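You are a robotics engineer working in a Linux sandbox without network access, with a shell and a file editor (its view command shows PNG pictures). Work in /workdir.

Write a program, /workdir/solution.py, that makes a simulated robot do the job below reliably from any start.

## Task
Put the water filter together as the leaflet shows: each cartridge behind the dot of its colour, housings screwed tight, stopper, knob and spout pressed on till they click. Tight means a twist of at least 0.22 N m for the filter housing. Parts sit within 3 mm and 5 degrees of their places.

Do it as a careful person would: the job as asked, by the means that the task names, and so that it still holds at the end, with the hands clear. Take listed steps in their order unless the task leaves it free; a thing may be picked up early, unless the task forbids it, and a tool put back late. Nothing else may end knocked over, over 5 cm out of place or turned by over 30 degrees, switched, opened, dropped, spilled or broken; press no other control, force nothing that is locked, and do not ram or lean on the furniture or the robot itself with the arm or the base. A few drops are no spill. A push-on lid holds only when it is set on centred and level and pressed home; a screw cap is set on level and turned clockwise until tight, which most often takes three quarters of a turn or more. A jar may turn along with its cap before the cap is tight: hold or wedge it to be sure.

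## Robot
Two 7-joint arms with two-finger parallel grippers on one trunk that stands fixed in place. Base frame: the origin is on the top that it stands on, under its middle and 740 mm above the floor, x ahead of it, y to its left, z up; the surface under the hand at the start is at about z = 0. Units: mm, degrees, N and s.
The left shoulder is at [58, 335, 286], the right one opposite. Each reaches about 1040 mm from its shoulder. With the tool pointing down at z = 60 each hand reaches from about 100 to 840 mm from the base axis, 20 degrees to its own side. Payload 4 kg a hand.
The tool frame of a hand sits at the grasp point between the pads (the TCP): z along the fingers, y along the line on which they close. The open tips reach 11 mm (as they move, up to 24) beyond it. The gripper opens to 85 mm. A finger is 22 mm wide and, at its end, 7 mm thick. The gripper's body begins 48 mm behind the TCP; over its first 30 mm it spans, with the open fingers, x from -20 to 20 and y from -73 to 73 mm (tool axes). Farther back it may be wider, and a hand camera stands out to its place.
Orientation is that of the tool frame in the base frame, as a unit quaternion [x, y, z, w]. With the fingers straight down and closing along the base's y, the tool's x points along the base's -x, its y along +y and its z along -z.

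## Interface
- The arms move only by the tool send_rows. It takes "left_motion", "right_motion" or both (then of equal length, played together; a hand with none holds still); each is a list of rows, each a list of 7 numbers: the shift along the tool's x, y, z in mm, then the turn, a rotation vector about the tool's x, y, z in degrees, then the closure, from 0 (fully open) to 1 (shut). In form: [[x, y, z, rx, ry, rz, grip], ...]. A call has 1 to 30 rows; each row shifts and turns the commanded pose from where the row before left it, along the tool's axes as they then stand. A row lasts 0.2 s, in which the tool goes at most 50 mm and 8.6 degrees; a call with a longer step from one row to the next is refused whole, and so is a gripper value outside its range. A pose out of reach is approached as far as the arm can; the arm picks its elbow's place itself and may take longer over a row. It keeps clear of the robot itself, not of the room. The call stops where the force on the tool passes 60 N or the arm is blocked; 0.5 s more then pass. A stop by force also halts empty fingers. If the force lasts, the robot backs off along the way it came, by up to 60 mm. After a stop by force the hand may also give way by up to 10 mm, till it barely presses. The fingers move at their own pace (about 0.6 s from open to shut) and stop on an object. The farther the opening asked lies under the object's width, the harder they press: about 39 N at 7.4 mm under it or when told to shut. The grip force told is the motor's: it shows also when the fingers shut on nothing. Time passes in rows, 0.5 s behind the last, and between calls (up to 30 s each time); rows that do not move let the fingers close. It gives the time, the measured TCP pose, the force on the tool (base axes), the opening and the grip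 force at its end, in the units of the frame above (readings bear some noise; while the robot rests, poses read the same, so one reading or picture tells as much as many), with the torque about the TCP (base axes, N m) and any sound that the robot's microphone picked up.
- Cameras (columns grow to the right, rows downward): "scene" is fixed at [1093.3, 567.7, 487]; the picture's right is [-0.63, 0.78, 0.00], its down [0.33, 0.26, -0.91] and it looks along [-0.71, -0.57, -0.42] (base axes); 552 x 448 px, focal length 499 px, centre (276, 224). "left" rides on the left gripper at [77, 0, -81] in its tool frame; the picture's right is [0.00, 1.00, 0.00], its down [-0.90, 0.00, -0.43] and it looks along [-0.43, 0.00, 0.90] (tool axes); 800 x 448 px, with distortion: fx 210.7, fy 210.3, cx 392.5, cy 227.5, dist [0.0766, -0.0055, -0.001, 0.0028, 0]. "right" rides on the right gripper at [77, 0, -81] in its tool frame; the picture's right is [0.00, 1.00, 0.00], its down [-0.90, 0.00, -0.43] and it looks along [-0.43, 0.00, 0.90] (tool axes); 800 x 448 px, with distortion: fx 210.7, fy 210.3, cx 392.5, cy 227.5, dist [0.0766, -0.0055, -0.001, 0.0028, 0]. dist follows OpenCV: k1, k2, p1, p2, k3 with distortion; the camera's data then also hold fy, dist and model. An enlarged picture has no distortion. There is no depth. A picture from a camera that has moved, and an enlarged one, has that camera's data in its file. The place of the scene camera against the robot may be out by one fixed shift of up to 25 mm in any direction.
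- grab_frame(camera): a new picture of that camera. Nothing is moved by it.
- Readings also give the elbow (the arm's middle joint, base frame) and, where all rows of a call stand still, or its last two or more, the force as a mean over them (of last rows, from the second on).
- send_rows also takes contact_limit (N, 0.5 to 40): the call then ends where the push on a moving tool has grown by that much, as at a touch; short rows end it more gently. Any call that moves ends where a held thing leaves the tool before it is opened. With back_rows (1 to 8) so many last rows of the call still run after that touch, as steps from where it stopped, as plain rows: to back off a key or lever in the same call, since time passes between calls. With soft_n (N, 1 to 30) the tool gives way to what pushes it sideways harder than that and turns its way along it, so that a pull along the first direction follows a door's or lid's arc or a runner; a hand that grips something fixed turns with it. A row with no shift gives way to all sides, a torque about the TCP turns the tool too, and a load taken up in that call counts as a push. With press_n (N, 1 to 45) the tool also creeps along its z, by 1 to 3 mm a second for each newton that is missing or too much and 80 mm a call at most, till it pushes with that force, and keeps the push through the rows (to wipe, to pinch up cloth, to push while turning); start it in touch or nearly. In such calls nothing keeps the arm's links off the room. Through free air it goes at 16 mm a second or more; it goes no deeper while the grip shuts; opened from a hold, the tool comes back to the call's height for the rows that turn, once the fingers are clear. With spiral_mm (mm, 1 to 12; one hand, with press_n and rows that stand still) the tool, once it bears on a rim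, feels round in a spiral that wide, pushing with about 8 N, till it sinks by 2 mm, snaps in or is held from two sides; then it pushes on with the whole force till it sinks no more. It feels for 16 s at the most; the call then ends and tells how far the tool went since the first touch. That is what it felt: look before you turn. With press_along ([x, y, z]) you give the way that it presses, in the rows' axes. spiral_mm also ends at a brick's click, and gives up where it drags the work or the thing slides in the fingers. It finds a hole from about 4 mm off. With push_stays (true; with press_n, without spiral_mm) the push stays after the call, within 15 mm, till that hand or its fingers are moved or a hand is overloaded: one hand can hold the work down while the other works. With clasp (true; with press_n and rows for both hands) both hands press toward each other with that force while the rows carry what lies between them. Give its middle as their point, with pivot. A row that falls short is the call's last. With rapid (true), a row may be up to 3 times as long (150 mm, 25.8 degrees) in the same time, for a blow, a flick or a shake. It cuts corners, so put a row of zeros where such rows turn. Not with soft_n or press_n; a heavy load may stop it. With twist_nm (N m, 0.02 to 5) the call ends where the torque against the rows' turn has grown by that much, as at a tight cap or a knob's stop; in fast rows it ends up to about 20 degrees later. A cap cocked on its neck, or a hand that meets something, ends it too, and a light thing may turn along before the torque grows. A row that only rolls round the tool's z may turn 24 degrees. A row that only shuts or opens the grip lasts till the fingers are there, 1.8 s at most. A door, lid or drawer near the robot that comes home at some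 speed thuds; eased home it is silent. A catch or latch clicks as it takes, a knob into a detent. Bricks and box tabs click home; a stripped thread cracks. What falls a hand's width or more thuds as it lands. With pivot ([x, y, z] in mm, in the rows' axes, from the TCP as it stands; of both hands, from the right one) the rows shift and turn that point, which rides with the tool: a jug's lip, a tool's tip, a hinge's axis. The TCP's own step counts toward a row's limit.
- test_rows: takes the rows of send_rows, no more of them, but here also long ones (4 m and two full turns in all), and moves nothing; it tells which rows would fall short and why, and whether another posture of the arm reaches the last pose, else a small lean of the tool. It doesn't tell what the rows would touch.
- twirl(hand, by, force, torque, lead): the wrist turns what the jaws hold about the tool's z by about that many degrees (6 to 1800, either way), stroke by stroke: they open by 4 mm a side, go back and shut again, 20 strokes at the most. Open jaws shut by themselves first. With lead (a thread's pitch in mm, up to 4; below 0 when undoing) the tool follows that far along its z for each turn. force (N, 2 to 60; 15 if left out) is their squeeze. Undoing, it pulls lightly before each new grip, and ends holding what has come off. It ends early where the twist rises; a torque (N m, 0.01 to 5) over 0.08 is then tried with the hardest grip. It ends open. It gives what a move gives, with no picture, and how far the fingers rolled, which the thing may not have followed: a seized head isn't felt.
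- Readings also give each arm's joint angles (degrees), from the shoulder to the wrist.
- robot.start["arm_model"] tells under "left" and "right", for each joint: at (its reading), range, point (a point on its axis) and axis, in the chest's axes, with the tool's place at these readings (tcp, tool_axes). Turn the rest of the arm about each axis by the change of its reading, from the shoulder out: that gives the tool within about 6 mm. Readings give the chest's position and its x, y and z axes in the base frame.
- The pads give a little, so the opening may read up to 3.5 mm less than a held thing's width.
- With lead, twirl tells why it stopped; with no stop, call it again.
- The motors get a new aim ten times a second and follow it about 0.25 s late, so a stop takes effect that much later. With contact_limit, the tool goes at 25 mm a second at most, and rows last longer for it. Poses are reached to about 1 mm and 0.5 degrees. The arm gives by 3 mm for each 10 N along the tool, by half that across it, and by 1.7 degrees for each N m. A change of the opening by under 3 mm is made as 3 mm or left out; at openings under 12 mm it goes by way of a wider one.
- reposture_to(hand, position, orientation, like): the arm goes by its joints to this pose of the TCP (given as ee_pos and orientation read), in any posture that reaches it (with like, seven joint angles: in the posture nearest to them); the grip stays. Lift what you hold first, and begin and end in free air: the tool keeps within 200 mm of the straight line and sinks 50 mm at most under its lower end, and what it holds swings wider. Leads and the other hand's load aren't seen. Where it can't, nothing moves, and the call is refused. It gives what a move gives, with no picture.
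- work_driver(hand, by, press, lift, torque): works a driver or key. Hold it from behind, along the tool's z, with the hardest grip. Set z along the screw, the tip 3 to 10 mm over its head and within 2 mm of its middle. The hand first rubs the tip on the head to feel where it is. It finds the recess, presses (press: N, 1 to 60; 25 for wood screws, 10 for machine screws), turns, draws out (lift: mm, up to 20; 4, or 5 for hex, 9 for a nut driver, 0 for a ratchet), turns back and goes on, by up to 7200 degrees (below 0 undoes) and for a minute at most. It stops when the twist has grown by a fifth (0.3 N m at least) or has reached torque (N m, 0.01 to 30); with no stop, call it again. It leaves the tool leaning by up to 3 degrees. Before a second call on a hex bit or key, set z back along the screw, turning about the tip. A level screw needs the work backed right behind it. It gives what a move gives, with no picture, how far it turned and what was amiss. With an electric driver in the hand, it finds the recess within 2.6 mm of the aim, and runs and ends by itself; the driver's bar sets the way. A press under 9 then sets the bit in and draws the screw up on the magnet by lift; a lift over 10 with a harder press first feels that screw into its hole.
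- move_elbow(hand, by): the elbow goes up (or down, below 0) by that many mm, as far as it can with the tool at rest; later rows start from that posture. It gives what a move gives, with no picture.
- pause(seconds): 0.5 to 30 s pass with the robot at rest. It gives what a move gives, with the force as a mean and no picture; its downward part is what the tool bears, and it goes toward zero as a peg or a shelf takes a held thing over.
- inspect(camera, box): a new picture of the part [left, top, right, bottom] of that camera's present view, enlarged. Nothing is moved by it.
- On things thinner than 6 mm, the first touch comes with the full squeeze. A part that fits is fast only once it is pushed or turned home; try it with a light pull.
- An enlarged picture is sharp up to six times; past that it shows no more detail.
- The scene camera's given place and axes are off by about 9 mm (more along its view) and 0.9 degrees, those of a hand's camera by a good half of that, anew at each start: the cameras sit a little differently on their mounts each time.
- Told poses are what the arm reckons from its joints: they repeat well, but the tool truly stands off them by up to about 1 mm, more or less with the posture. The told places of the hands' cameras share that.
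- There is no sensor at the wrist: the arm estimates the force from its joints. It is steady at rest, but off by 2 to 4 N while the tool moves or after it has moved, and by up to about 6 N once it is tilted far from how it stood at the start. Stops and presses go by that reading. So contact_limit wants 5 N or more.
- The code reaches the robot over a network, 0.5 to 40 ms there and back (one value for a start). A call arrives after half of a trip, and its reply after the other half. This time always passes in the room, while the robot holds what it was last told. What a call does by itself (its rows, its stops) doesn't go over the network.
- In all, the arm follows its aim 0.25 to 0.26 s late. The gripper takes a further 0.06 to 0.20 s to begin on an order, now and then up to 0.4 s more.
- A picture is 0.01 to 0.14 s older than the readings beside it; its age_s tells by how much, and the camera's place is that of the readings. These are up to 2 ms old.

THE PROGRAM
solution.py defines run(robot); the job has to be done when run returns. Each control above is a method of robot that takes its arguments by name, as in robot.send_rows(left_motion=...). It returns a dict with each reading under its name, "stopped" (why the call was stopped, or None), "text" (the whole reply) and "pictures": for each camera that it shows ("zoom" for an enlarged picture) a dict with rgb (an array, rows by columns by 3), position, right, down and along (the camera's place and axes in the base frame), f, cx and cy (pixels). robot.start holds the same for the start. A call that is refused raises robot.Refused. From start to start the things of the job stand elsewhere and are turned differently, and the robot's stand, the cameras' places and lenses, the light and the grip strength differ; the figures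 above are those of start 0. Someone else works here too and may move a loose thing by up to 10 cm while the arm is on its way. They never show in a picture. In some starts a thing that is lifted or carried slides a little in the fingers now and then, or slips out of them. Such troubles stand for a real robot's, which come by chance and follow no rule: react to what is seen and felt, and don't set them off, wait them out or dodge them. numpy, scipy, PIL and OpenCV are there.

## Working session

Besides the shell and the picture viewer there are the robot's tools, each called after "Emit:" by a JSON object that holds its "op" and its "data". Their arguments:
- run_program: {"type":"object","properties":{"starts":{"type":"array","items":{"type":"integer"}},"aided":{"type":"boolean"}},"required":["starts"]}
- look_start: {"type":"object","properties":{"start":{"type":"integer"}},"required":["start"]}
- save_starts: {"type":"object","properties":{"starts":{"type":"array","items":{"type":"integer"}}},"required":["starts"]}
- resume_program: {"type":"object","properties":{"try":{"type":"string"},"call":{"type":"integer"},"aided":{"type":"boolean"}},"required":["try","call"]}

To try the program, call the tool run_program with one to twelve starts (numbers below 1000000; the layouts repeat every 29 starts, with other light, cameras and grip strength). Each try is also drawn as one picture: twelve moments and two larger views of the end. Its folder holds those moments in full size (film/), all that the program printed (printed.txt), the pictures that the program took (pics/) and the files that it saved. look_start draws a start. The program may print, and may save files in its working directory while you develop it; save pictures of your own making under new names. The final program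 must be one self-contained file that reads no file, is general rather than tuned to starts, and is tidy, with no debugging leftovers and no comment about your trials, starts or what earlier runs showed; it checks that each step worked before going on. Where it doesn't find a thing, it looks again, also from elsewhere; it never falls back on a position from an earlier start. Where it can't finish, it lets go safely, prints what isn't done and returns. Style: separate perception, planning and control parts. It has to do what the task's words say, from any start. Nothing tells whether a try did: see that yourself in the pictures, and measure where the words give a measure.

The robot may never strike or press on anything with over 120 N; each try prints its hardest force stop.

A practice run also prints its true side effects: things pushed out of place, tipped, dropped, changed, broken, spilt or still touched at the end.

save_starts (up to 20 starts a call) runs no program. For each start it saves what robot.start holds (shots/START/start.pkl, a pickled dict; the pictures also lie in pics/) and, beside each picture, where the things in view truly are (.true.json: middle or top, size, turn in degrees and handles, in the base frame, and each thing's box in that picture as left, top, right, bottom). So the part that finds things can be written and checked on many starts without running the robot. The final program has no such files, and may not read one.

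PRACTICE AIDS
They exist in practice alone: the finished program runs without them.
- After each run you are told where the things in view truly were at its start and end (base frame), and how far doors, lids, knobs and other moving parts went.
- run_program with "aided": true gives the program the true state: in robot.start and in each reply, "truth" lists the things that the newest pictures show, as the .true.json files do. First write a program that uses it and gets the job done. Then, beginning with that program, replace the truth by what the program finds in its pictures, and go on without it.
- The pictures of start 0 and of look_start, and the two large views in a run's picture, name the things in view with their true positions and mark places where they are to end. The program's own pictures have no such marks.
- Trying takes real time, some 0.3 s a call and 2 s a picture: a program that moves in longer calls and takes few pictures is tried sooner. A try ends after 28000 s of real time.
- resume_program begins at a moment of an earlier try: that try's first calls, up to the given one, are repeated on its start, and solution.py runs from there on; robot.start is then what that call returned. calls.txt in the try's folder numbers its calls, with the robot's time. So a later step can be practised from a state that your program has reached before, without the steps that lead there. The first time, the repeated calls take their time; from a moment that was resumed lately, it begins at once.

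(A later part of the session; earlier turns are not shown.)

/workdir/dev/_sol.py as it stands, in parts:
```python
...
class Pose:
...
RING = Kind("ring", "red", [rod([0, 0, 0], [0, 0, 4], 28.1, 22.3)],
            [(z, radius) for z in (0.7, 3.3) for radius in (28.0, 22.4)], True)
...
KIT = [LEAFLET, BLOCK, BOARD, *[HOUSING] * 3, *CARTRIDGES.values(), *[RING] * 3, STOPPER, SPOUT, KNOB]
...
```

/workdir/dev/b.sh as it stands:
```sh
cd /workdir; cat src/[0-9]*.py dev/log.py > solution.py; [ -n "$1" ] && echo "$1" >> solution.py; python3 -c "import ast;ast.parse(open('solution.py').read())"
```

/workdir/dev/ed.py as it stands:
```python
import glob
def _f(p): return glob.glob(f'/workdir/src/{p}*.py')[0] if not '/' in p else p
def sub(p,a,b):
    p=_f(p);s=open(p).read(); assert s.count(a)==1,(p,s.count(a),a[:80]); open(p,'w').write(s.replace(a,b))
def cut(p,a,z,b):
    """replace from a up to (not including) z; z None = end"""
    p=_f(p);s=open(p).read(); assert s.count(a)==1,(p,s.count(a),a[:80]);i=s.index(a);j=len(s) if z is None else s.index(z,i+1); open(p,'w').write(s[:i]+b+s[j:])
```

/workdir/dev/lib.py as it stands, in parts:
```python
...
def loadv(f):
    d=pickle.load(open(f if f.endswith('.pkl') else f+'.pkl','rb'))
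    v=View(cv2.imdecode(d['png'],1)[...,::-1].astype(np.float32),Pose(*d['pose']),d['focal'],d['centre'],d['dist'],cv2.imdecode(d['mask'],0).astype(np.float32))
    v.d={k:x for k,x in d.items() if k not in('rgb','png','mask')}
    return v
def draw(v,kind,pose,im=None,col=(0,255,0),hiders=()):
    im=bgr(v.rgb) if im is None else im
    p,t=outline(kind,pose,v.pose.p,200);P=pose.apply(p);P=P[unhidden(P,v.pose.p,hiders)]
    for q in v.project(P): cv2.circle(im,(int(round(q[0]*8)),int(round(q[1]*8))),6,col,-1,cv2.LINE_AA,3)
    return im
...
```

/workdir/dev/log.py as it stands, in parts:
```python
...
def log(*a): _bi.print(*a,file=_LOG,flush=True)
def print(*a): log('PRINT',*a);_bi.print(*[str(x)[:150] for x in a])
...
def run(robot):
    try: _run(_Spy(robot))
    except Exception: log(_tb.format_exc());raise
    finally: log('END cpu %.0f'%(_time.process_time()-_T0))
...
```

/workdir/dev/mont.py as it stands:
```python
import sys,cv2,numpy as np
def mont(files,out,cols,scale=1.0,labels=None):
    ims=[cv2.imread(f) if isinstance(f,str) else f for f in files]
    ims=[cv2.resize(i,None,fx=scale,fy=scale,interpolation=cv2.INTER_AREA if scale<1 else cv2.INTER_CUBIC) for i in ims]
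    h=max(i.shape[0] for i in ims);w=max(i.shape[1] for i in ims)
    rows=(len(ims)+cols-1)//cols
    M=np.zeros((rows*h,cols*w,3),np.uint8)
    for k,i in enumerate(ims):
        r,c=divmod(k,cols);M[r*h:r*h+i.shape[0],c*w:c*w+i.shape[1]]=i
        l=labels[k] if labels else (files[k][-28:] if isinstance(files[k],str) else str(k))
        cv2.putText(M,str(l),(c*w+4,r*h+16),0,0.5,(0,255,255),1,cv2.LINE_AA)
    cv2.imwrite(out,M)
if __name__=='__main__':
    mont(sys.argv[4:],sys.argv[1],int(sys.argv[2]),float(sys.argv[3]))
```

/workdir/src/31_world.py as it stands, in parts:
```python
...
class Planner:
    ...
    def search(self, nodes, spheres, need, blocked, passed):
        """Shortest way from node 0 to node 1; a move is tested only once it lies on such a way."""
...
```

Emit:
{"op": "run_program", "data": {"starts": [58,60,63,68], "aided": true}}

```text
start 58: the program crashed; ended at 164 s after 73 calls; force stops 0; side effects: wf knob is still touched; picture: runs/016_start58/film.png
truly, at the start (base frame, mm): sealing ring middle [753.0, 117.0, 19.0], turned -175.0 degrees; white cartridge middle [722.0, -59.0, 44.0], turned -173.0 degrees; sealing ring middle [676.0, 110.0, 19.0], turned -175.0 degrees; black cartridge middle [598.0, -168.0, 44.0], turned 3.0 degrees; sealing ring middle [598.0, 102.0, 19.0], turned -175.0 degrees; orange cartridge middle [831.0, -52.0, 44.0], turned 169.0 degrees; filter housing middle [281.0, 85.0, 62.0], turned -175.0 degrees; filter housing middle [278.0, -100.0, 62.0], turned 168.0 degrees; filter housing middle [136.0, 45.0, 27.0], turned -14.0 degrees; filter spout middle [404.0, 158.0, 73.0], turned -165.0 degrees; drain stopper middle [489.0, 180.0, 25.0], turned -165.0 degrees; tap knob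 middle [463.0, 73.0, 11.0], turned -66.0 degrees; filter leaflet middle [473.0, -309.0, 133.0], turned -180.0 degrees; small block middle [455.0, 171.0, 11.0], turned -165.0 degrees; ribbed board middle [676.0, 110.0, 9.0], turned -175.0 degrees
truly, at the end (base frame, mm): sealing ring middle [753.0, 117.0, 19.0], turned -175.0 degrees; white cartridge middle [722.0, -59.0, 44.0], turned -173.0 degrees; sealing ring middle [676.0, 110.0, 19.0], turned -175.0 degrees; black cartridge middle [598.0, -168.0, 44.0], turned 3.0 degrees; sealing ring middle [598.0, 102.0, 19.0], turned -175.0 degrees; orange cartridge middle [831.0, -52.0, 44.0], turned 169.0 degrees; filter housing middle [281.0, 85.0, 62.0], turned -175.0 degrees; filter housing middle [278.0, -100.0, 62.0], turned 168.0 degrees; filter housing middle [136.0, 45.0, 27.0], turned -14.0 degrees; filter spout middle [404.0, 158.0, 73.0], turned -165.0 degrees; drain stopper middle [489.0, 180.0, 25.0], turned -165.0 degrees; tap knob middle [365.0, 2.0, 81.0], turned -67.0 degrees; small block middle [455.0, 171.0, 11.0], turned -165.0 degrees; filter leaflet middle [473.0, -309.0, 133.0], turned -180.0 degrees; ribbed board middle [676.0, 110.0, 9.0], turned -175.0 degrees
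Traceback (most recent call last):
  File "solution.py", line 2119, in run
    try: _run(_Spy(robot))
         ~~~~^^^^^^^^^^^^^
  File "solution.py", line 2029, in run
    stage()
    ~~~~~^^
  File "solution.py", line 2011, in assemble
    self.fill(seat)
    ~~~~~~~~~^^^^^^
  File "solution.py", line 2085, in g
    try: r=f(s,*a,**k)
           ~^^^^^^^^^^
  File "solution.py", line 1935, in fill
    if plan and (self.mount(thing, seat, *plan) or seat.part):
                 ~~~~~~~~~~^^^^^^^^^^^^^^^^^^^^
  File "solution.py", line 1963, in mount
    self.lower(placement, seat.mouth.p[2] - seat.loose.p[2])
    ~~~~~~~~~~^^^^^^^^^^^^^^^^^^^^^^^^^^^^^^^^^^^^^^^^^^^^^^
  File "solution.py", line 2085, in g
    try: r=f(s,*a,**k)
           ~^^^^^^^^^^
  File "solution.py", line 1789, in lower
    stages = [first_touch + 20, first_touch + 6] + [18, 8] * (first_touch > 30) + [0 if kind is RING else -5]
                                                   ~~~~~~~~^~~~~~~~~~~~~~~~~~~~
TypeError: can't multiply sequence by non-int of type 'numpy.bool'

start 60: the program crashed; ended at 172 s after 75 calls; force stops 0; side effects: wf knob is still touched; picture: runs/016_start60/film.png
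truly, at the start (base frame, mm): sealing ring middle [731.0, 142.0, 19.0], turned 160.0 degrees; white cartridge middle [737.0, 19.0, 44.0], turned 142.0 degrees; sealing ring middle [658.0, 169.0, 19.0], turned 160.0 degrees; black cartridge middle [740.0, -94.0, 44.0], turned -162.0 degrees; sealing ring middle [584.0, 196.0, 19.0], turned 160.0 degrees; orange cartridge middle [893.0, -47.0, 44.0], turned 1.0 degrees; filter housing middle [256.0, 45.0, 62.0], turned 177.0 degrees; filter housing middle [265.0, -92.0, 62.0], turned -167.0 degrees; filter housing middle [139.0, -56.0, 27.0], turned -78.0 degrees; filter spout middle [352.0, 163.0, 73.0], turned -142.0 degrees; drain stopper middle [420.0, 217.0, 25.0], turned -142.0 degrees; tap knob middle [495.0, 133.0, 11.0], turned 170.0 degrees; filter leaflet middle [448.0, -263.0, 133.0], turned -179.0 degrees; small block middle [393.0, 196.0, 11.0], turned -142.0 degrees
truly, at the end (base frame, mm): sealing ring middle [731.0, 142.0, 19.0], turned 160.0 degrees; white cartridge middle [737.0, 19.0, 44.0], turned 142.0 degrees; sealing ring middle [658.0, 169.0, 19.0], turned 160.0 degrees; black cartridge middle [740.0, -94.0, 44.0], turned -162.0 degrees; sealing ring middle [584.0, 196.0, 19.0], turned 160.0 degrees; orange cartridge middle [893.0, -47.0, 44.0], turned 1.0 degrees; filter housing middle [256.0, 45.0, 62.0], turned 177.0 degrees; filter housing middle [265.0, -92.0, 62.0], turned -167.0 degrees; filter housing middle [139.0, -56.0, 27.0], turned -78.0 degrees; filter spout middle [352.0, 163.0, 73.0], turned -142.0 degrees; drain stopper middle [420.0, 217.0, 25.0], turned -142.0 degrees; tap knob middle [366.0, 1.0, 80.0], turned 171.0 degrees; small block middle [393.0, 196.0, 11.0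], turned -142.0 degrees; filter leaflet middle [448.0, -263.0, 133.0], turned -179.0 degrees; ribbed board middle [658.0, 169.0, 9.0], turned 160.0 degrees
Traceback (most recent call last):
  File "solution.py", line 2119, in run
    try: _run(_Spy(robot))
         ~~~~^^^^^^^^^^^^^
  File "solution.py", line 2029, in run
    stage()
    ~~~~~^^
  File "solution.py", line 2011, in assemble
    self.fill(seat)
    ~~~~~~~~~^^^^^^
  File "solution.py", line 2085, in g
    try: r=f(s,*a,**k)
           ~^^^^^^^^^^
  File "solution.py", line 1935, in fill
    if plan and (self.mount(thing, seat, *plan) or seat.part):
                 ~~~~~~~~~~^^^^^^^^^^^^^^^^^^^^
  File "solution.py", line 1963, in mount
    self.lower(placement, seat.mouth.p[2] - seat.loose.p[2])
    ~~~~~~~~~~^^^^^^^^^^^^^^^^^^^^^^^^^^^^^^^^^^^^^^^^^^^^^^
  File "solution.py", line 2085, in g
    try: r=f(s,*a,**k)
           ~^^^^^^^^^^
  File "solution.py", line 1789, in lower
    stages = [first_touch + 20, first_touch + 6] + [18, 8] * (first_touch > 30) + [0 if kind is RING else -5]
                                                   ~~~~~~~~^~~~~~~~~~~~~~~~~~~~
TypeError: can't multiply sequence by non-int of type 'numpy.bool'

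start 63: the program crashed; ended at 177 s after 79 calls; force stops 0; side effects: wf knob is still touched; picture: runs/016_start63/film.png
truly, at the start (base frame, mm): sealing ring middle [185.0, 353.0, 19.0], turned -91.0 degrees; white cartridge middle [279.0, 323.0, 44.0], turned -88.0 degrees; sealing ring middle [183.0, 275.0, 19.0], turned -91.0 degrees; black cartridge middle [355.0, 338.0, 44.0], turned 167.0 degrees; sealing ring middle [181.0, 197.0, 19.0], turned -91.0 degrees; orange cartridge middle [406.0, 394.0, 44.0], turned -10.0 degrees; filter housing middle [224.0, -179.0, 62.0], turned -67.0 degrees; filter housing middle [365.0, -139.0, 27.0], turned -128.0 degrees; filter housing middle [322.0, -291.0, 27.0], turned 97.0 degrees; filter spout middle [105.0, -72.0, 73.0], turned -113.0 degrees; drain stopper middle [139.0, 8.0, 25.0], turned -113.0 degrees; tap knob middle [221.0, 70.0, 11.0], turned 122.0 degrees; filter leaflet middle [545.0, -20.0, 133.0], turned -89.0 degrees; small block middle [126.0, -24.0, 11.0], turned -113.0 degrees; ribbed board middle [183.0, 275.0, 9.0], turned -91.0 degrees
truly, at the end (base frame, mm): sealing ring middle [185.0, 353.0, 19.0], turned -91.0 degrees; white cartridge middle [279.0, 323.0, 44.0], turned -88.0 degrees; sealing ring middle [183.0, 275.0, 19.0], turned -91.0 degrees; black cartridge middle [355.0, 338.0, 44.0], turned 167.0 degrees; sealing ring middle [181.0, 197.0, 19.0], turned -91.0 degrees; orange cartridge middle [406.0, 394.0, 44.0], turned -10.0 degrees; filter housing middle [224.0, -179.0, 62.0], turned -67.0 degrees; filter housing middle [365.0, -139.0, 27.0], turned -128.0 degrees; filter housing middle [322.0, -291.0, 27.0], turned 97.0 degrees; filter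 spout middle [105.0, -72.0, 73.0], turned -113.0 degrees; drain stopper middle [139.0, 8.0, 25.0], turned -113.0 degrees; tap knob middle [299.0, -35.0, 81.0], turned 77.0 degrees; small block middle [126.0, -24.0, 11.0], turned -113.0 degrees; filter leaflet middle [545.0, -20.0, 133.0], turned -89.0 degrees; ribbed board middle [183.0, 275.0, 9.0], turned -91.0 degrees
Traceback (most recent call last):
  File "solution.py", line 2119, in run
    try: _run(_Spy(robot))
         ~~~~^^^^^^^^^^^^^
  File "solution.py", line 2029, in run
    stage()
    ~~~~~^^
  File "solution.py", line 2011, in assemble
    self.fill(seat)
    ~~~~~~~~~^^^^^^
  File "solution.py", line 2085, in g
    try: r=f(s,*a,**k)
           ~^^^^^^^^^^
  File "solution.py", line 1935, in fill
    if plan and (self.mount(thing, seat, *plan) or seat.part):
                 ~~~~~~~~~~^^^^^^^^^^^^^^^^^^^^
  File "solution.py", line 1963, in mount
    self.lower(placement, seat.mouth.p[2] - seat.loose.p[2])
    ~~~~~~~~~~^^^^^^^^^^^^^^^^^^^^^^^^^^^^^^^^^^^^^^^^^^^^^^
  File "solution.py", line 2085, in g
    try: r=f(s,*a,**k)
           ~^^^^^^^^^^
  File "solution.py", line 1789, in lower
    stages = [first_touch + 20, first_touch + 6] + [18, 8] * (first_touch > 30) + [0 if kind is RING else -5]
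                                                   ~~~~~~~~^~~~~~~~~~~~~~~~~~~~
TypeError: can't multiply sequence by non-int of type 'numpy.bool'

start 68: the program crashed; ended at 165 s after 73 calls; force stops 0; side effects: wf knob is still touched; picture: runs/016_start68/film.png
truly, at the start (base frame, mm): sealing ring middle [714.0, 150.0, 19.0], turned -171.0 degrees; white cartridge middle [750.0, 12.0, 44.0], turned 179.0 degrees; sealing ring middle [637.0, 139.0, 19.0], turned -171.0 degrees; black cartridge middle [711.0, -66.0, 44.0], turned 155.0 degrees; sealing ring middle [560.0, 127.0, 19.0], turned -171.0 degrees; orange cartridge middle [823.0, -110.0, 44.0], turned -16.0 degrees; filter housing middle [281.0, 82.0, 62.0], turned 178.0 degrees; filter housing middle [250.0, -18.0, 62.0], turned 167.0 degrees; filter housing middle [87.0, -98.0, 27.0], turned -98.0 degrees; filter spout middle [299.0, 159.0, 11.0], turned 175.0 degrees; drain stopper middle [435.0, 157.0, 25.0], turned 178.0 degrees; tap knob middle [418.0, 80.0, 11.0], turned 88.0 degrees; filter leaflet middle [487.0, -261.0, 133.0], turned 167.0 degrees; small block middle [400.0, 158.0, 11.0], turned 178.0 degrees
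truly, at the end (base frame, mm): sealing ring middle [714.0, 150.0, 19.0], turned -171.0 degrees; white cartridge middle [750.0, 12.0, 44.0], turned 179.0 degrees; sealing ring middle [637.0, 139.0, 19.0], turned -171.0 degrees; black cartridge middle [711.0, -66.0, 44.0], turned 155.0 degrees; sealing ring middle [560.0, 127.0, 19.0], turned -171.0 degrees; orange cartridge middle [823.0, -110.0, 44.0], turned -16.0 degrees; filter housing middle [281.0, 82.0, 62.0], turned 178.0 degrees; filter housing middle [250.0, -18.0, 62.0], turned 167.0 degrees; filter housing middle [87.0, -98.0, 27.0], turned -98.0 degrees; filter spout middle [299.0, 159.0, 11.0], turned 175.0 degrees; drain stopper middle [435.0, 157.0, 25.0], turned 178.0 degrees; tap knob middle [365.0, 1.0, 81.0], turned 88.0 degrees; small block middle [400.0, 158.0, 11.0], turned 178.0 degrees; filter leaflet middle [487.0, -261.0, 133.0], turned 167.0 degrees; ribbed board middle [637.0, 139.0, 9.0], turned -171.0 degrees
Traceback (most recent call last):
  File "solution.py", line 2119, in run
    try: _run(_Spy(robot))
         ~~~~^^^^^^^^^^^^^
  File "solution.py", line 2029, in run
    stage()
    ~~~~~^^
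  File "solution.py", line 2011, in assemble
    self.fill(seat)
    ~~~~~~~~~^^^^^^
  File "solution.py", line 2085, in g
    try: r=f(s,*a,**k)
           ~^^^^^^^^^^
  File "solution.py", line 1935, in fill
    if plan and (self.mount(thing, seat, *plan) or seat.part):
                 ~~~~~~~~~~^^^^^^^^^^^^^^^^^^^^
  File "solution.py", line 1963, in mount
    self.lower(placement, seat.mouth.p[2] - seat.loose.p[2])
    ~~~~~~~~~~^^^^^^^^^^^^^^^^^^^^^^^^^^^^^^^^^^^^^^^^^^^^^^
  File "solution.py", line 2085, in g
    try: r=f(s,*a,**k)
           ~^^^^^^^^^^
  File "solution.py", line 1789, in lower
    stages = [first_touch + 20, first_touch + 6] + [18, 8] * (first_touch > 30) + [0 if kind is RING else -5]
                                                   ~~~~~~~~^~~~~~~~~~~~~~~~~~~~
TypeError: can't multiply sequence by non-int of type 'numpy.bool'
```

```bash
cd /workdir && PYTHONPATH=dev python3 - <<'EOF'
from ed import *
sub('42',"[18, 8] * (first_touch > 30) + [0 if kind is RING else -5]","([18, 8] if first_touch > 30 else []) + [0 if kind is RING else -5]")
sub('42',"            stages = [first_touch + 20, first_touch + 6] + ([18, 8] if first_touch > 30 else []) + [0 if kind is RING else -5]\n            for stage in stages:","            stages = [first_touch + 20, first_touch + 6] + ([18, 8] if first_touch > 30 else [])\n            for stage in stages + [0 if kind is RING else -5]:")
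sub('dev/log.py',"    except Exception: log(_tb.format_exc());raise","    except Exception as e: log(_tb.format_exc());_bi.print('CRASH',repr(e)[:200])")
EOF
sh dev/b.sh; grep -E "marks|^base|find|fit0" runs/016_start58/log.txt | cut -c1-250
```

```text
   marks {'left': 29, 'right': 28} [499.6 -34.1   0.1]
   marks {'left': 29, 'right': 29} [499.6 -34.2   0.1]
   marks {'left': 29, 'right': 29} [499.6 -34.1   0.1]
   find leaflet [(0.82, [472.0, -309.0, 134.0], 0)] cpu 2
   find block [(0.7, [454.0, 173.0, 11.0], 0)] cpu 6
   find board [(0.63, [676.0, 111.0, 9.0], 0)] cpu 13
   find housing [(0.79, [277.0, -99.0, 62.0], 0), (0.74, [280.0, 86.0, 62.0], 0), (0.69, [135.0, 46.0, 27.0], 92)] cpu 6
   find white cartridge [(0.84, [721.0, -58.0, 44.0], 0)] cpu 1
   find black cartridge [(0.84, [598.0, -167.0, 44.0], 0)] cpu 0
   find orange cartridge [(0.71, [830.0, -51.0, 44.0], 0)] cpu 1
   find ring [(0.68, [597.0, 104.0, 19.0], 0), (0.62, [675.0, 111.0, 19.0], 0), (0.61, [753.0, 119.0, 19.0], 0)] cpu 2
   find stopper [(0.68, [488.0, 182.0, 26.0], 0)] cpu 0
   find spout [(0.52, [404.0, 159.0, 73.0], 0)] cpu 3
   find knob [(0.75, [463.0, 74.0, 11.0], 0)] cpu 2
base [499.6 -34.1   0.1] -179.980104580054 {'left': [1.28, 0.83, 2.61, -0.02, -0.05, 0.1, 0.02, 0.06, 0.04, 0.0, 0.0, -0.03, 0.0], 'right': [-2.11, -1.29, 2.17, 0.09, -0.03, -0.2, 0.11, 0.05, -0.03, -0.0, -0.02, 0.03, 0.0]}
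   fit001 knob v1 q0.67 d[ 0.5 -0.3 -0.3] r[-0.   0.1 -0. ] err[ 0.   0.5 -0.6] tilt 0/0
   fit002 knob v1 q0.74 d[-0.3 -0.4  0.3] r[ 0.  0. -0.] err[-0.2  0.1 -0.4] tilt 0/0
   fit003 knob v2 q0.67 d[-0.  -0.1  0. ] r[0. 0. 0.] err[ 0.   0.3 -0.6] tilt 0/0
   fit004 knob v1 q0.72 d[ 0.7  0.2 -1.6] r[-0.  -0.1  0.1] err[-0.3  0.4  1.4] tilt 0/0
   fit005 knob v1 q0.71 d[ 0.8  0.3 -1.7] r[-0.1  0.1 -0.1] err[-0.4  0.4  1.5] tilt 0/0
```

Emit:
{"op": "run_program", "data": {"starts": [58,60,63,68], "aided": true}}

```text
start 58: the program ran to its end; ended at 835 s after 438 calls; force stops 0; side effects: none; picture: runs/017_start58/film.png
truly, at the start (base frame, mm): sealing ring middle [753.0, 117.0, 19.0], turned -175.0 degrees; white cartridge middle [722.0, -59.0, 44.0], turned -173.0 degrees; sealing ring middle [676.0, 110.0, 19.0], turned -175.0 degrees; black cartridge middle [598.0, -168.0, 44.0], turned 3.0 degrees; sealing ring middle [598.0, 102.0, 19.0], turned -175.0 degrees; orange cartridge middle [831.0, -52.0, 44.0], turned 169.0 degrees; filter housing middle [281.0, 85.0, 62.0], turned -175.0 degrees; filter housing middle [278.0, -100.0, 62.0], turned 168.0 degrees; filter housing middle [136.0, 45.0, 27.0], turned -14.0 degrees; filter spout middle [404.0, 158.0, 73.0], turned -165.0 degrees; drain stopper middle [489.0, 180.0, 25.0], turned -165.0 degrees; tap knob middle [463.0, 73.0, 11.0], turned -66.0 degrees; filter leaflet middle [473.0, -309.0, 133.0], turned -180.0 degrees; small block middle [455.0, 171.0, 11.0], turned -165.0 degrees; ribbed board middle [676.0, 110.0, 9.0], turned -175.0 degrees
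truly, at the end (base frame, mm): sealing ring middle [434.0, -50.0, 32.0], turned 160.0 degrees; white cartridge middle [616.0, -51.0, 88.0], turned -173.0 degrees; sealing ring middle [525.0, -49.0, 32.0], turned 172.0 degrees; black cartridge middle [525.0, -51.0, 88.0], turned 3.0 degrees; sealing ring middle [615.0, -51.0, 32.0], turned 172.0 degrees; orange cartridge middle [435.0, -50.0, 88.0], turned 53.0 degrees; filter housing middle [525.0, -50.0, 96.0], turned 149.0 degrees; filter housing middle [615.0, -50.0, 96.0], turned 154.0 degrees; filter housing middle [435.0, -50.0, 96.0], turned -78.0 degrees; filter spout middle [348.0, -63.0, 81.0], turned -179.0 degrees; drain stopper middle [570.0, 8.0, 34.0], turned 180.0 degrees; tap knob middle [365.0, 1.0, 41.0], turned -66.0 degrees; filter leaflet middle [473.0, -309.0, 133.0], turned -180.0 degrees
The filter is put together.

start 60: the program ran to its end; ended at 901 s after 458 calls; force stops 0; side effects: none; picture: runs/017_start60/film.png
truly, at the start (base frame, mm): sealing ring middle [731.0, 142.0, 19.0], turned 160.0 degrees; white cartridge middle [737.0, 19.0, 44.0], turned 142.0 degrees; sealing ring middle [658.0, 169.0, 19.0], turned 160.0 degrees; black cartridge middle [740.0, -94.0, 44.0], turned -162.0 degrees; sealing ring middle [584.0, 196.0, 19.0], turned 160.0 degrees; orange cartridge middle [893.0, -47.0, 44.0], turned 1.0 degrees; filter housing middle [256.0, 45.0, 62.0], turned 177.0 degrees; filter housing middle [265.0, -92.0, 62.0], turned -167.0 degrees; filter housing middle [139.0, -56.0, 27.0], turned -78.0 degrees; filter spout middle [352.0, 163.0, 73.0], turned -142.0 degrees; drain stopper middle [420.0, 217.0, 25.0], turned -142.0 degrees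; tap knob middle [495.0, 133.0, 11.0], turned 170.0 degrees; filter leaflet middle [448.0, -263.0, 133.0], turned -179.0 degrees; small block middle [393.0, 196.0, 11.0], turned -142.0 degrees
truly, at the end (base frame, mm): sealing ring middle [434.0, -50.0, 32.0], turned 129.0 degrees; white cartridge middle [615.0, -51.0, 88.0], turned 133.0 degrees; sealing ring middle [614.0, -50.0, 32.0], turned 145.0 degrees; black cartridge middle [526.0, -50.0, 88.0], turned 168.0 degrees; sealing ring middle [524.0, -50.0, 32.0], turned 129.0 degrees; orange cartridge middle [436.0, -50.0, 88.0], turned -88.0 degrees; filter housing middle [525.0, -50.0, 96.0], turned 145.0 degrees; filter housing middle [615.0, -50.0, 96.0], turned 160.0 degrees; filter housing middle [435.0, -50.0, 96.0], turned 75.0 degrees; filter spout middle [348.0, -63.0, 81.0], turned 179.0 degrees; drain stopper middle [570.0, 8.0, 34.0], turned -156.0 degrees; tap knob middle [365.0, 1.0, 41.0], turned 170.0 degrees; filter leaflet middle [448.0, -263.0, 133.0], turned -179.0 degrees
ring behind the orange dot: the ring is a little off where it was
The filter is put together.

start 63: the program ran to its end; ended at 423 s after 241 calls; force stops 0; side effects: none; picture: runs/017_start63/film.png
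truly, at the start (base frame, mm): sealing ring middle [185.0, 353.0, 19.0], turned -91.0 degrees; white cartridge middle [279.0, 323.0, 44.0], turned -88.0 degrees; sealing ring middle [183.0, 275.0, 19.0], turned -91.0 degrees; black cartridge middle [355.0, 338.0, 44.0], turned 167.0 degrees; sealing ring middle [181.0, 197.0, 19.0], turned -91.0 degrees; orange cartridge middle [406.0, 394.0, 44.0], turned -10.0 degrees; filter housing middle [224.0, -179.0, 62.0], turned -67.0 degrees; filter housing middle [365.0, -139.0, 27.0], turned -128.0 degrees; filter housing middle [322.0, -291.0, 27.0], turned 97.0 degrees; filter spout middle [105.0, -72.0, 73.0], turned -113.0 degrees; drain stopper middle [139.0, 8.0, 25.0], turned -113.0 degrees; tap knob middle [221.0, 70.0, 11.0], turned 122.0 degrees; filter leaflet middle [545.0, -20.0, 133.0], turned -89.0 degrees; small block middle [126.0, -24.0, 11.0], turned -113.0 degrees; ribbed board middle [183.0, 275.0, 9.0], turned -91.0 degrees
truly, at the end (base frame, mm): sealing ring middle [183.0, 355.0, 19.0], turned -92.0 degrees; white cartridge middle [279.0, 323.0, 44.0], turned -88.0 degrees; sealing ring middle [350.0, 124.0, 32.0], turned -120.0 degrees; black cartridge middle [355.0, 338.0, 44.0], turned 167.0 degrees; sealing ring middle [350.0, 215.0, 32.0], turned -43.0 degrees; orange cartridge middle [406.0, 394.0, 44.0], turned -10.0 degrees; filter housing middle [224.0, -179.0, 62.0], turned -67.0 degrees; filter housing middle [365.0, -139.0, 27.0], turned -128.0 degrees; filter housing middle [322.0, -291.0, 27.0], turned 97.0 degrees; filter spout middle [106.0, -72.0, 73.0], turned -113.0 degrees; drain stopper middle [292.0, 170.0, 34.0], turned -142.0 degrees; tap knob middle [299.0,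 -35.0, 41.0], turned 77.0 degrees
ring behind the orange dot: no way to take the ring
ring behind the orange dot: no way to take the ring
ring behind the orange dot: no way to take the ring
ring behind the orange dot: no way to take the ring
ring behind the orange dot: no way to take the ring
ring behind the orange dot: no way to take the ring
ring behind the orange dot: no way to take the ring
Stopped: gave up on the ring behind the orange dot
Not done: ring behind the orange dot, white cartridge, black cartridge, orange cartridge, housing behind the white dot, housing behind the black dot,

start 68: the program ran to its end; ended at 1044 s after 530 calls; force stops 0; side effects: none; picture: runs/017_start68/film.png
truly, at the start (base frame, mm): sealing ring middle [714.0, 150.0, 19.0], turned -171.0 degrees; white cartridge middle [750.0, 12.0, 44.0], turned 179.0 degrees; sealing ring middle [637.0, 139.0, 19.0], turned -171.0 degrees; black cartridge middle [711.0, -66.0, 44.0], turned 155.0 degrees; sealing ring middle [560.0, 127.0, 19.0], turned -171.0 degrees; orange cartridge middle [823.0, -110.0, 44.0], turned -16.0 degrees; filter housing middle [281.0, 82.0, 62.0], turned 178.0 degrees; filter housing middle [250.0, -18.0, 62.0], turned 167.0 degrees; filter housing middle [87.0, -98.0, 27.0], turned -98.0 degrees; filter spout middle [299.0, 159.0, 11.0], turned 175.0 degrees; drain stopper middle [435.0, 157.0, 25.0], turned 178.0 degrees; tap knob middle [418.0, 80.0, 11.0], turned 88.0 degrees; filter leaflet middle [487.0, -261.0, 133.0], turned 167.0 degrees; small block middle [400.0, 158.0, 11.0], turned 178.0 degrees
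truly, at the end (base frame, mm): sealing ring middle [434.0, -50.0, 32.0], turned 162.0 degrees; white cartridge middle [616.0, -50.0, 88.0], turned 165.0 degrees; black cartridge middle [525.0, -51.0, 88.0], turned 140.0 degrees; sealing ring middle [615.0, -51.0, 32.0], turned 174.0 degrees; orange cartridge middle [435.0, -50.0, 88.0], turned -90.0 degrees; filter housing middle [615.0, -50.0, 96.0], turned 130.0 degrees; filter housing middle [525.0, -50.0, 96.0], turned 134.0 degrees; filter housing middle [435.0, -50.0, 96.0], turned 35.0 degrees; filter spout middle [348.0, -63.0, 81.0], turned 180.0 degrees; drain stopper middle [570.0, 8.0, 34.0], turned 148.0 degrees; tap knob middle [365.0, 1.0, 41.0], turned 87.0 degrees; filter leaflet middle [487.0, -261.0, 133.0], turned 167.0 degrees
housing behind the orange dot: the housing is not where it was
housing behind the orange dot: the housing is a little off where it was
The filter is put together.
```

```bash
cd /workdir && cp -r src bak/src_02 && cat > dev/sum.py <<'EOF'
import sys,re,numpy as np
for d in sys.argv[1:]:
    L=open(d+'/log.txt').read().split('\n');print('==',d,L[-2][:80]);cur=''
    for l in L:
        s=l.strip()
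        if s.startswith('> fill'): cur=s[7:]
        show=False
        if s.startswith(('PRINT','REFUSED','> seek','> put_away','> regrip','Traceback','> look_every')) or s.endswith('Error') or 'False cpu' in s: show=True
        if s.startswith('#'):
            F=np.array(eval(re.search(r'F(\[.*?\])',s).group(1)))
            if 'press_n' not in s and 'twir' not in s and np.abs(F).max()>11: show=True
            if 'spiral' in s or "'press_n': 10" in s or ' dq ' in s and int(s.split(' dq ')[1])>12: show=True
            if 'heard' in s and 'snap' not in s: show=True
            if 'stopped' in s and 'TOUCH' not in s and 'torque asked' not in s: show=True
        m=re.search(r'q(\d\.\d+) d.*err\[(.*?)\]',s)
        if m and (float(m.group(1))<.42 or np.abs(np.array(m.group(2).split(),float)*[1,1,.6]).max()>1.5): show=True
        m=re.search(r'cpu (\d+)$',s)
        if m and s.startswith('< plan') and (int(m.group(1))>15 or 'none' in s): show=True
        if show: print('  ',cur[:9],'|',re.sub(r' +',' ',s)[:170])
EOF
python3 dev/sum.py runs/017_start{58,60,68}; python3 dev/sum.py runs/017_start63 | head -20
```

```text
== runs/017_start58 END cpu 92
    | #28 54s repo l [369.7, 328.1, 451.8] F[-0.3, 0.2, -0.1] w85.2 [0, 0, 0, 80, 0, 100, 144] dq 13
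   white car | fit038 white cartridge v1 q0.39 d[15.1 1.1 -4.7] r[-1.5 12.3 -0.1] err[ 8.4 -9.2 9.6] tilt 12/0
   orange ca | fit049 orange cartridge v1 q0.80 d[4.6 0.9 1.2] r[0.2 4.4 0. ] err[-3.1 -1.6 2.3] tilt 5/1
   orange ca | fit050 orange cartridge v1 q0.80 d[4.4 0.3 1.2] r[ 1.2 4.3 -0.3] err[-2.7 -2. 2.2] tilt 5/1
   orange ca | #284 435s send l [443.3, -45.4, 145.0] F[-1.6, 1.4, 11.3] w36.0 {'press_n': 10, 'soft_n': 3}
   orange ca | #285 440s send l [439.4, -46.1, 130.1] F[-1.0, 1.6, -1.1] w35.6 {'press_n': 10, 'spiral_mm': 5} stopped in row 3 (left hand): it sank and bears again, or is held from two
   orange ca | fit055 white cartridge v1 q0.79 d[ 0. -0.4 1.8] r[ 0.1 -0.4 0. ] err[-1.6 1.7 1.9] tilt 0/0
   housing b | fit068 housing v1 q0.66 d[-2.5 0.9 2.9] r[-0.6 -3.2 -0.3] err[-3.2 -0.6 0.1] tilt 3/0
   housing b | < plan none cpu 0
   housing b | > regrip
   housing b | fit071 housing v1 q0.39 d[-0.5 1.7 0.2] r[-0.4 -0. -0.6] err[ 0.1 -1.4 0.6] tilt 91/91
   spout | fit085 spout v1 q0.69 d[0.4 0.1 2. ] r[ 0.2 -2.5 0.1] err[ 1.6 0.3 -2.1] tilt 3/0 yaw 180/-180.0
   spout | > put_away
   spout | PRINT The filter is put together.
== runs/017_start60 END cpu 105
    | #28 59s repo l [370.0, 328.1, 451.4] F[-1.1, 0.3, 0.8] w85.0 [0, 0, 0, 80, 0, 100, 146] dq 20
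   ring behi | PRINT ring behind the orange dot: the ring is a little off where it was
   ring behi | > put_away
   white car | fit040 white cartridge v1 q0.47 d[ 4. 0.5 -1.2] r[0.1 3.2 0.1] err[ 3.5 -2.5 3.3] tilt 4/0
   white car | fit041 white cartridge v1 q0.37 d[12.3 1.5 -2.9] r[-0.9 10.6 -0.2] err[ 8.2 -8.5 7.1] tilt 11/0
   white car | #241 385s send l [612.9, -46.9, 146.6] F[-2.5, 0.6, 8.5] w35.7 {'press_n': 10, 'soft_n': 3}
   white car | #242 390s send l [609.8, -48.8, 131.8] F[-2.2, 0.5, 2.5] w34.3 {'press_n': 10, 'spiral_mm': 5} stopped in row 3 (left hand): it sank and bears again, or is held from two 
   white car | fit043 white cartridge v1 q0.34 d[14.3 1.3 -6.5] r[-1.2 12.3 0.1] err[ 8.4 -10.5 11.6] tilt 12/3
   black car | fit048 black cartridge v1 q0.67 d[3.7 0.4 0.8] r[0.5 4.3 0.2] err[ 2.1 -3.5 1.8] tilt 4/1
   black car | fit049 black cartridge v1 q0.68 d[4. 0.7 0.8] r[0.2 4.5 0.2] err[ 2. -3.8 2. ] tilt 4/1
   black car | #276 432s send l [522.8, -45.4, 144.9] F[-0.4, 0.6, 8.2] w35.7 {'press_n': 10, 'soft_n': 3}
   black car | #277 437s send l [523.6, -47.6, 129.6] F[-1.6, 0.8, 1.3] w35.7 {'press_n': 10, 'spiral_mm': 5} stopped in row 3 (left hand): it sank and bears again, or is held from two 
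   orange ca | fit062 orange cartridge v1 q0.96 d[ 0.4 -0. 2.7] r[ 0.2 -0.6 -0. ] err[-0.2 -0.4 2.9] tilt 1/0
   housing b | fit067 housing v1 q0.59 d[-3. 0.3 -1.6] r[-0.4 -3.5 -0.3] err[ 2.7 -1.8 0.7] tilt 4/1
   housing b | < plan none cpu 0
   housing b | > regrip
   spout | fit090 spout v1 q0.67 d[0.4 0.6 1.8] r[ 0.3 -1.7 -0.1] err[ 1.9 -0.3 -1.9] tilt 2/0 yaw 180/179.0
   spout | > put_away
   spout | PRINT The filter is put together.
== runs/017_start68 END cpu 134
    | #28 60s repo l [369.9, 328.7, 451.6] F[1.2, -0.2, 0.0] w85.2 [0, 0, 0, 80, 0, 100, 145] dq 17
   white car | fit038 white cartridge v1 q0.37 d[15.9 -0.2 -6. ] r[-0.1 11.1 -0.2] err[ 9.8 -10.6 10.4] tilt 11/1
   black car | fit044 black cartridge v1 q0.48 d[ 5.2 -0.3 0. ] r[-0.9 6.1 -0.6] err[ 2.9 -4.1 2.8] tilt 6/1
   orange ca | fit052 ring v1 q0.40 d[-0.1 -0.3 -0.2] r[ 0.1 0.2 -0. ] err[ 0.3 0.5 -0.1] tilt 0/0
   housing b | fit062 housing v1 q0.58 d[-3.3 0.1 -1. ] r[-0.5 -3.5 0. ] err[ 2.4 -2. 0.5] tilt 3/1
   housing b | < plan none cpu 0
   housing b | > regrip
   housing b | fit070 housing v1 q0.12 d[1.5 1.5 0.6] r[-0.4 -0. 2.3] err[13.2 58.2 -0.9] tilt 91/91
   housing b | PRINT housing behind the orange dot: the housing is not where it was
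   housing b | > put_away
   housing b | > seek housing
   housing b | < plan none cpu 0
   housing b | > regrip
   housing b | < plan none cpu 1
   housing b | < plan none cpu 0
   housing b | > regrip
   housing b | fit078 housing v1 q0.75 d[11.5 -0.3 0.5] r[ 0.4 -0. 0.2] err[-0.1 2.5 -0.8] tilt 92/91
   housing b | PRINT housing behind the orange dot: the housing is a little off where it was
   housing b | > put_away
   housing b | < plan none cpu 0
   housing b | > regrip
   housing b | fit081 housing v1 q0.80 d[-0.1 -0.1 0.2] r[ 0.1 -0. -0.1] err[-0.1 2.7 -1. ] tilt 92/91
   housing b | fit082 housing v1 q0.67 d[-0.1 0.3 -0.7] r[-0.4 0. 0.1] err[-0.2 2.3 -0.3] tilt 91/91
   housing b | fit083 housing v2 q0.73 d[-0.1 0.5 -0.7] r[-0.4 -0. 0.1] err[-0.2 2.2 -0.3] tilt 91/91
   housing b | fit090 housing v1 q0.70 d[-1.7 -0.3 1.1] r[0.7 0. 0.3] err[ 2.1 0.3 -2.1] tilt 1/1
   spout | < plan none cpu 0
   spout | fit092 spout v1 q0.67 d[-1.3 -0.9 1.5] r[ 0.3 -0.4 -0.3] err[ 1.6 -2.5 -1.2] tilt 96/96 yaw 174/175.0
   spout | fit093 spout v1 q0.67 d[ 0.5 -1.3 -0.1] r[-1. -0.9 -0.6] err[ 0.8 -3.8 -0.8] tilt 95/96 yaw 175/175.0
   spout | fit094 spout v2 q0.66 d[ 0.4 0.1 -0.2] r[ 0.3 1.3 -0.3] err[ 1.2 -2.3 -0.8] tilt 97/96 yaw 175/175.0
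   spout | REFUSED reposture_to it found no way there; nothing moved
   spout | fit096 spout v1 q0.56 d[3.3 0. 5.2] r[-0.2 5.4 -0.7] err[ 4.8 -3.6 -0.8] tilt 5/1 yaw 75/76.0
   spout | fit100 spout v1 q0.66 d[-0.1 -0.1 0.7] r[ 0. -1.9 -0.1] err[ 2.1 -0.2 -0.4] tilt 1/0 yaw 180/179.0
   spout | fit101 spout v1 q0.66 d[-0.5 0.4 2. ] r[ 1. -2.1 0.4] err[ 1.8 -0.8 -1.6] tilt 2/0 yaw 180/179.0
   spout | > put_away
   spout | PRINT The filter is put together.
== runs/017_start63 END cpu 110
   ring behi | < plan none cpu 5
   ring behi | < plan none cpu 4
   ring behi | < plan none cpu 1
   ring behi | > regrip
   ring behi | < plan none cpu 4
   ring behi | fit018 ring v1 q0.77 d[-2.5 -0.7 0.1] r[-0. 0.1 -0. ] err[-2.3 -0.8 0.2] tilt 0/0
   ring behi | fit020 ring v2 q0.73 d[ 0.7 0.5 -0.2] r[ 0. -0. 0.] err[-1.6 -0.3 0. ] tilt 0/0
   ring behi | fit021 ring v1 q0.70 d[-1.5 0.6 -0.2] r[ 0.6 -1. -0. ] err[-1.3 -1.7 -0.3] tilt 1/1
   ring behi | fit022 ring v1 q0.77 d[-1.6 0.6 -0.2] r[ 1.3 -3.1 -0. ] err[-1.3 -1.8 -0.3] tilt 3/1
   ring behi | fit024 ring v1 q0.74 d[-0.4 -2.5 0.2] r[0. 0. 0.] err[-2.1 -0.8 0.4] tilt 0/0
   ring behi | fit026 ring v2 q0.71 d[ 0.4 0.1 -0.1] r[-0. 0. 0.] err[-1.7 -0.7 0.3] tilt 0/0
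   ring behi | < plan none cpu 1
   ring behi | > regrip
   ring behi | < plan none cpu 1
   ring behi | < plan none cpu 1
   ring behi | PRINT ring behind the orange dot: no way to take the ring
   ring behi | > put_away
   ring behi | fit030 ring v1 q0.74 d[-0.5 -0.2 -0.2] r[0.2 0.2 0. ] err[-1.6 0.1 -0.1] tilt 0/0
   ring behi | < plan none cpu 1
```

View /workdir/runs/017_start68/film.png

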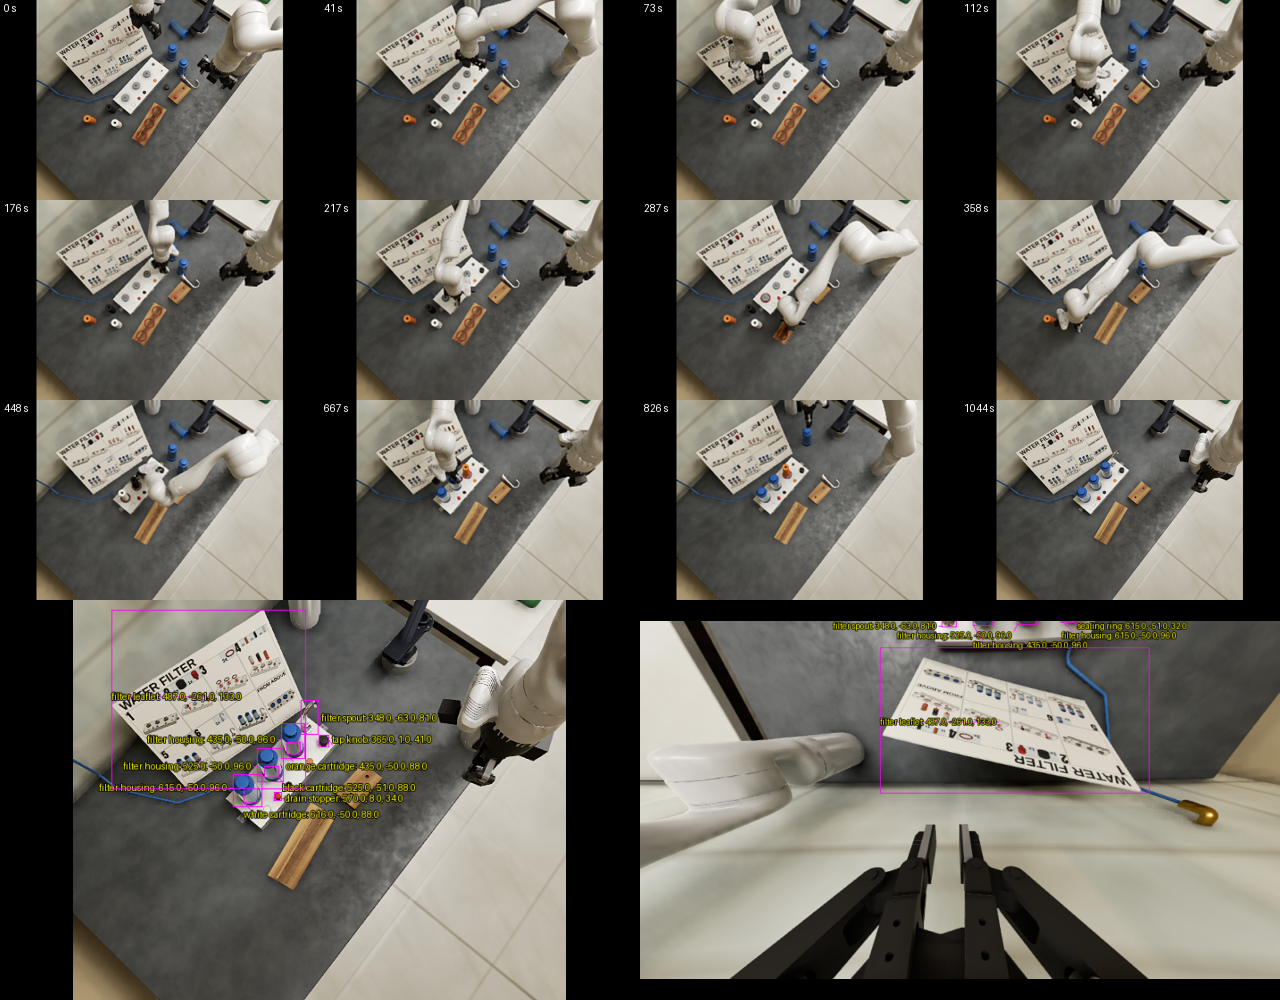

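```bash
cd /workdir && cat > dev/showfit.py <<'EOF'
import sys;sys.path.insert(0,'dev')
from lib import *
K={k.name:k for k in KIT}
ims=[]
for a in sys.argv[1:]:
    r,n=a.split(':');v=loadv(f'runs/{r}/fit{int(n):03d}');k=K[v.d['kind']]
    im=draw(v,k,Pose(*v.d['prior']),col=(0,0,255));draw(v,k,Pose(*v.d['result']),im)
    im[v.free<.5]=im[v.free<.5]*.6+np.array([40,0,40])
    s=420/max(im.shape[:2]);ims.append(cv2.copyMakeBorder(x:=cv2.resize(im,None,fx=s,fy=s,interpolation=cv2.INTER_AREA),0,420-x.shape[0],0,4,0))
rows=[np.hstack(ims[i:i+4]) for i in range(0,len(ims),4)];w=max(r.shape[1] for r in rows)
cv2.imwrite('dev/o/m.png',np.vstack([np.pad(r,((0,0),(0,w-r.shape[1]),(0,0))) for r in rows]))
EOF
python3 dev/showfit.py 017_start58:38 017_start58:49 017_start58:68 017_start58:85 017_start60:43 017_start60:49 017_start60:62 017_start68:96; grep -hE "fit0.*cartridge v1" runs/017_start{58,60,68}/log.txt | cut -c1-120 | awk '{print}' | grep -vE "r\[ ?-?0\.[0-9]? +-?0\.[0-9]? " | head -30
```

```text
   fit038 white cartridge v1 q0.39 d[15.1  1.1 -4.7] r[-1.5 12.3 -0.1] err[ 8.4 -9.2  9.6] tilt 12/0
   fit049 orange cartridge v1 q0.80 d[4.6 0.9 1.2] r[0.2 4.4 0. ] err[-3.1 -1.6  2.3] tilt 5/1
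   fit050 orange cartridge v1 q0.80 d[4.4 0.3 1.2] r[ 1.2  4.3 -0.3] err[-2.7 -2.   2.2] tilt 5/1
   fit040 white cartridge v1 q0.47 d[ 4.   0.5 -1.2] r[0.1 3.2 0.1] err[ 3.5 -2.5  3.3] tilt 4/0
   fit041 white cartridge v1 q0.37 d[12.3  1.5 -2.9] r[-0.9 10.6 -0.2] err[ 8.2 -8.5  7.1] tilt 11/0
   fit043 white cartridge v1 q0.34 d[14.3  1.3 -6.5] r[-1.2 12.3  0.1] err[  8.4 -10.5  11.6] tilt 12/3
   fit048 black cartridge v1 q0.67 d[3.7 0.4 0.8] r[0.5 4.3 0.2] err[ 2.1 -3.5  1.8] tilt 4/1
   fit049 black cartridge v1 q0.68 d[4.  0.7 0.8] r[0.2 4.5 0.2] err[ 2.  -3.8  2. ] tilt 4/1
   fit038 white cartridge v1 q0.37 d[15.9 -0.2 -6. ] r[-0.1 11.1 -0.2] err[  9.8 -10.6  10.4] tilt 11/1
   fit044 black cartridge v1 q0.48 d[ 5.2 -0.3  0. ] r[-0.9  6.1 -0.6] err[ 2.9 -4.1  2.8] tilt 6/1
```

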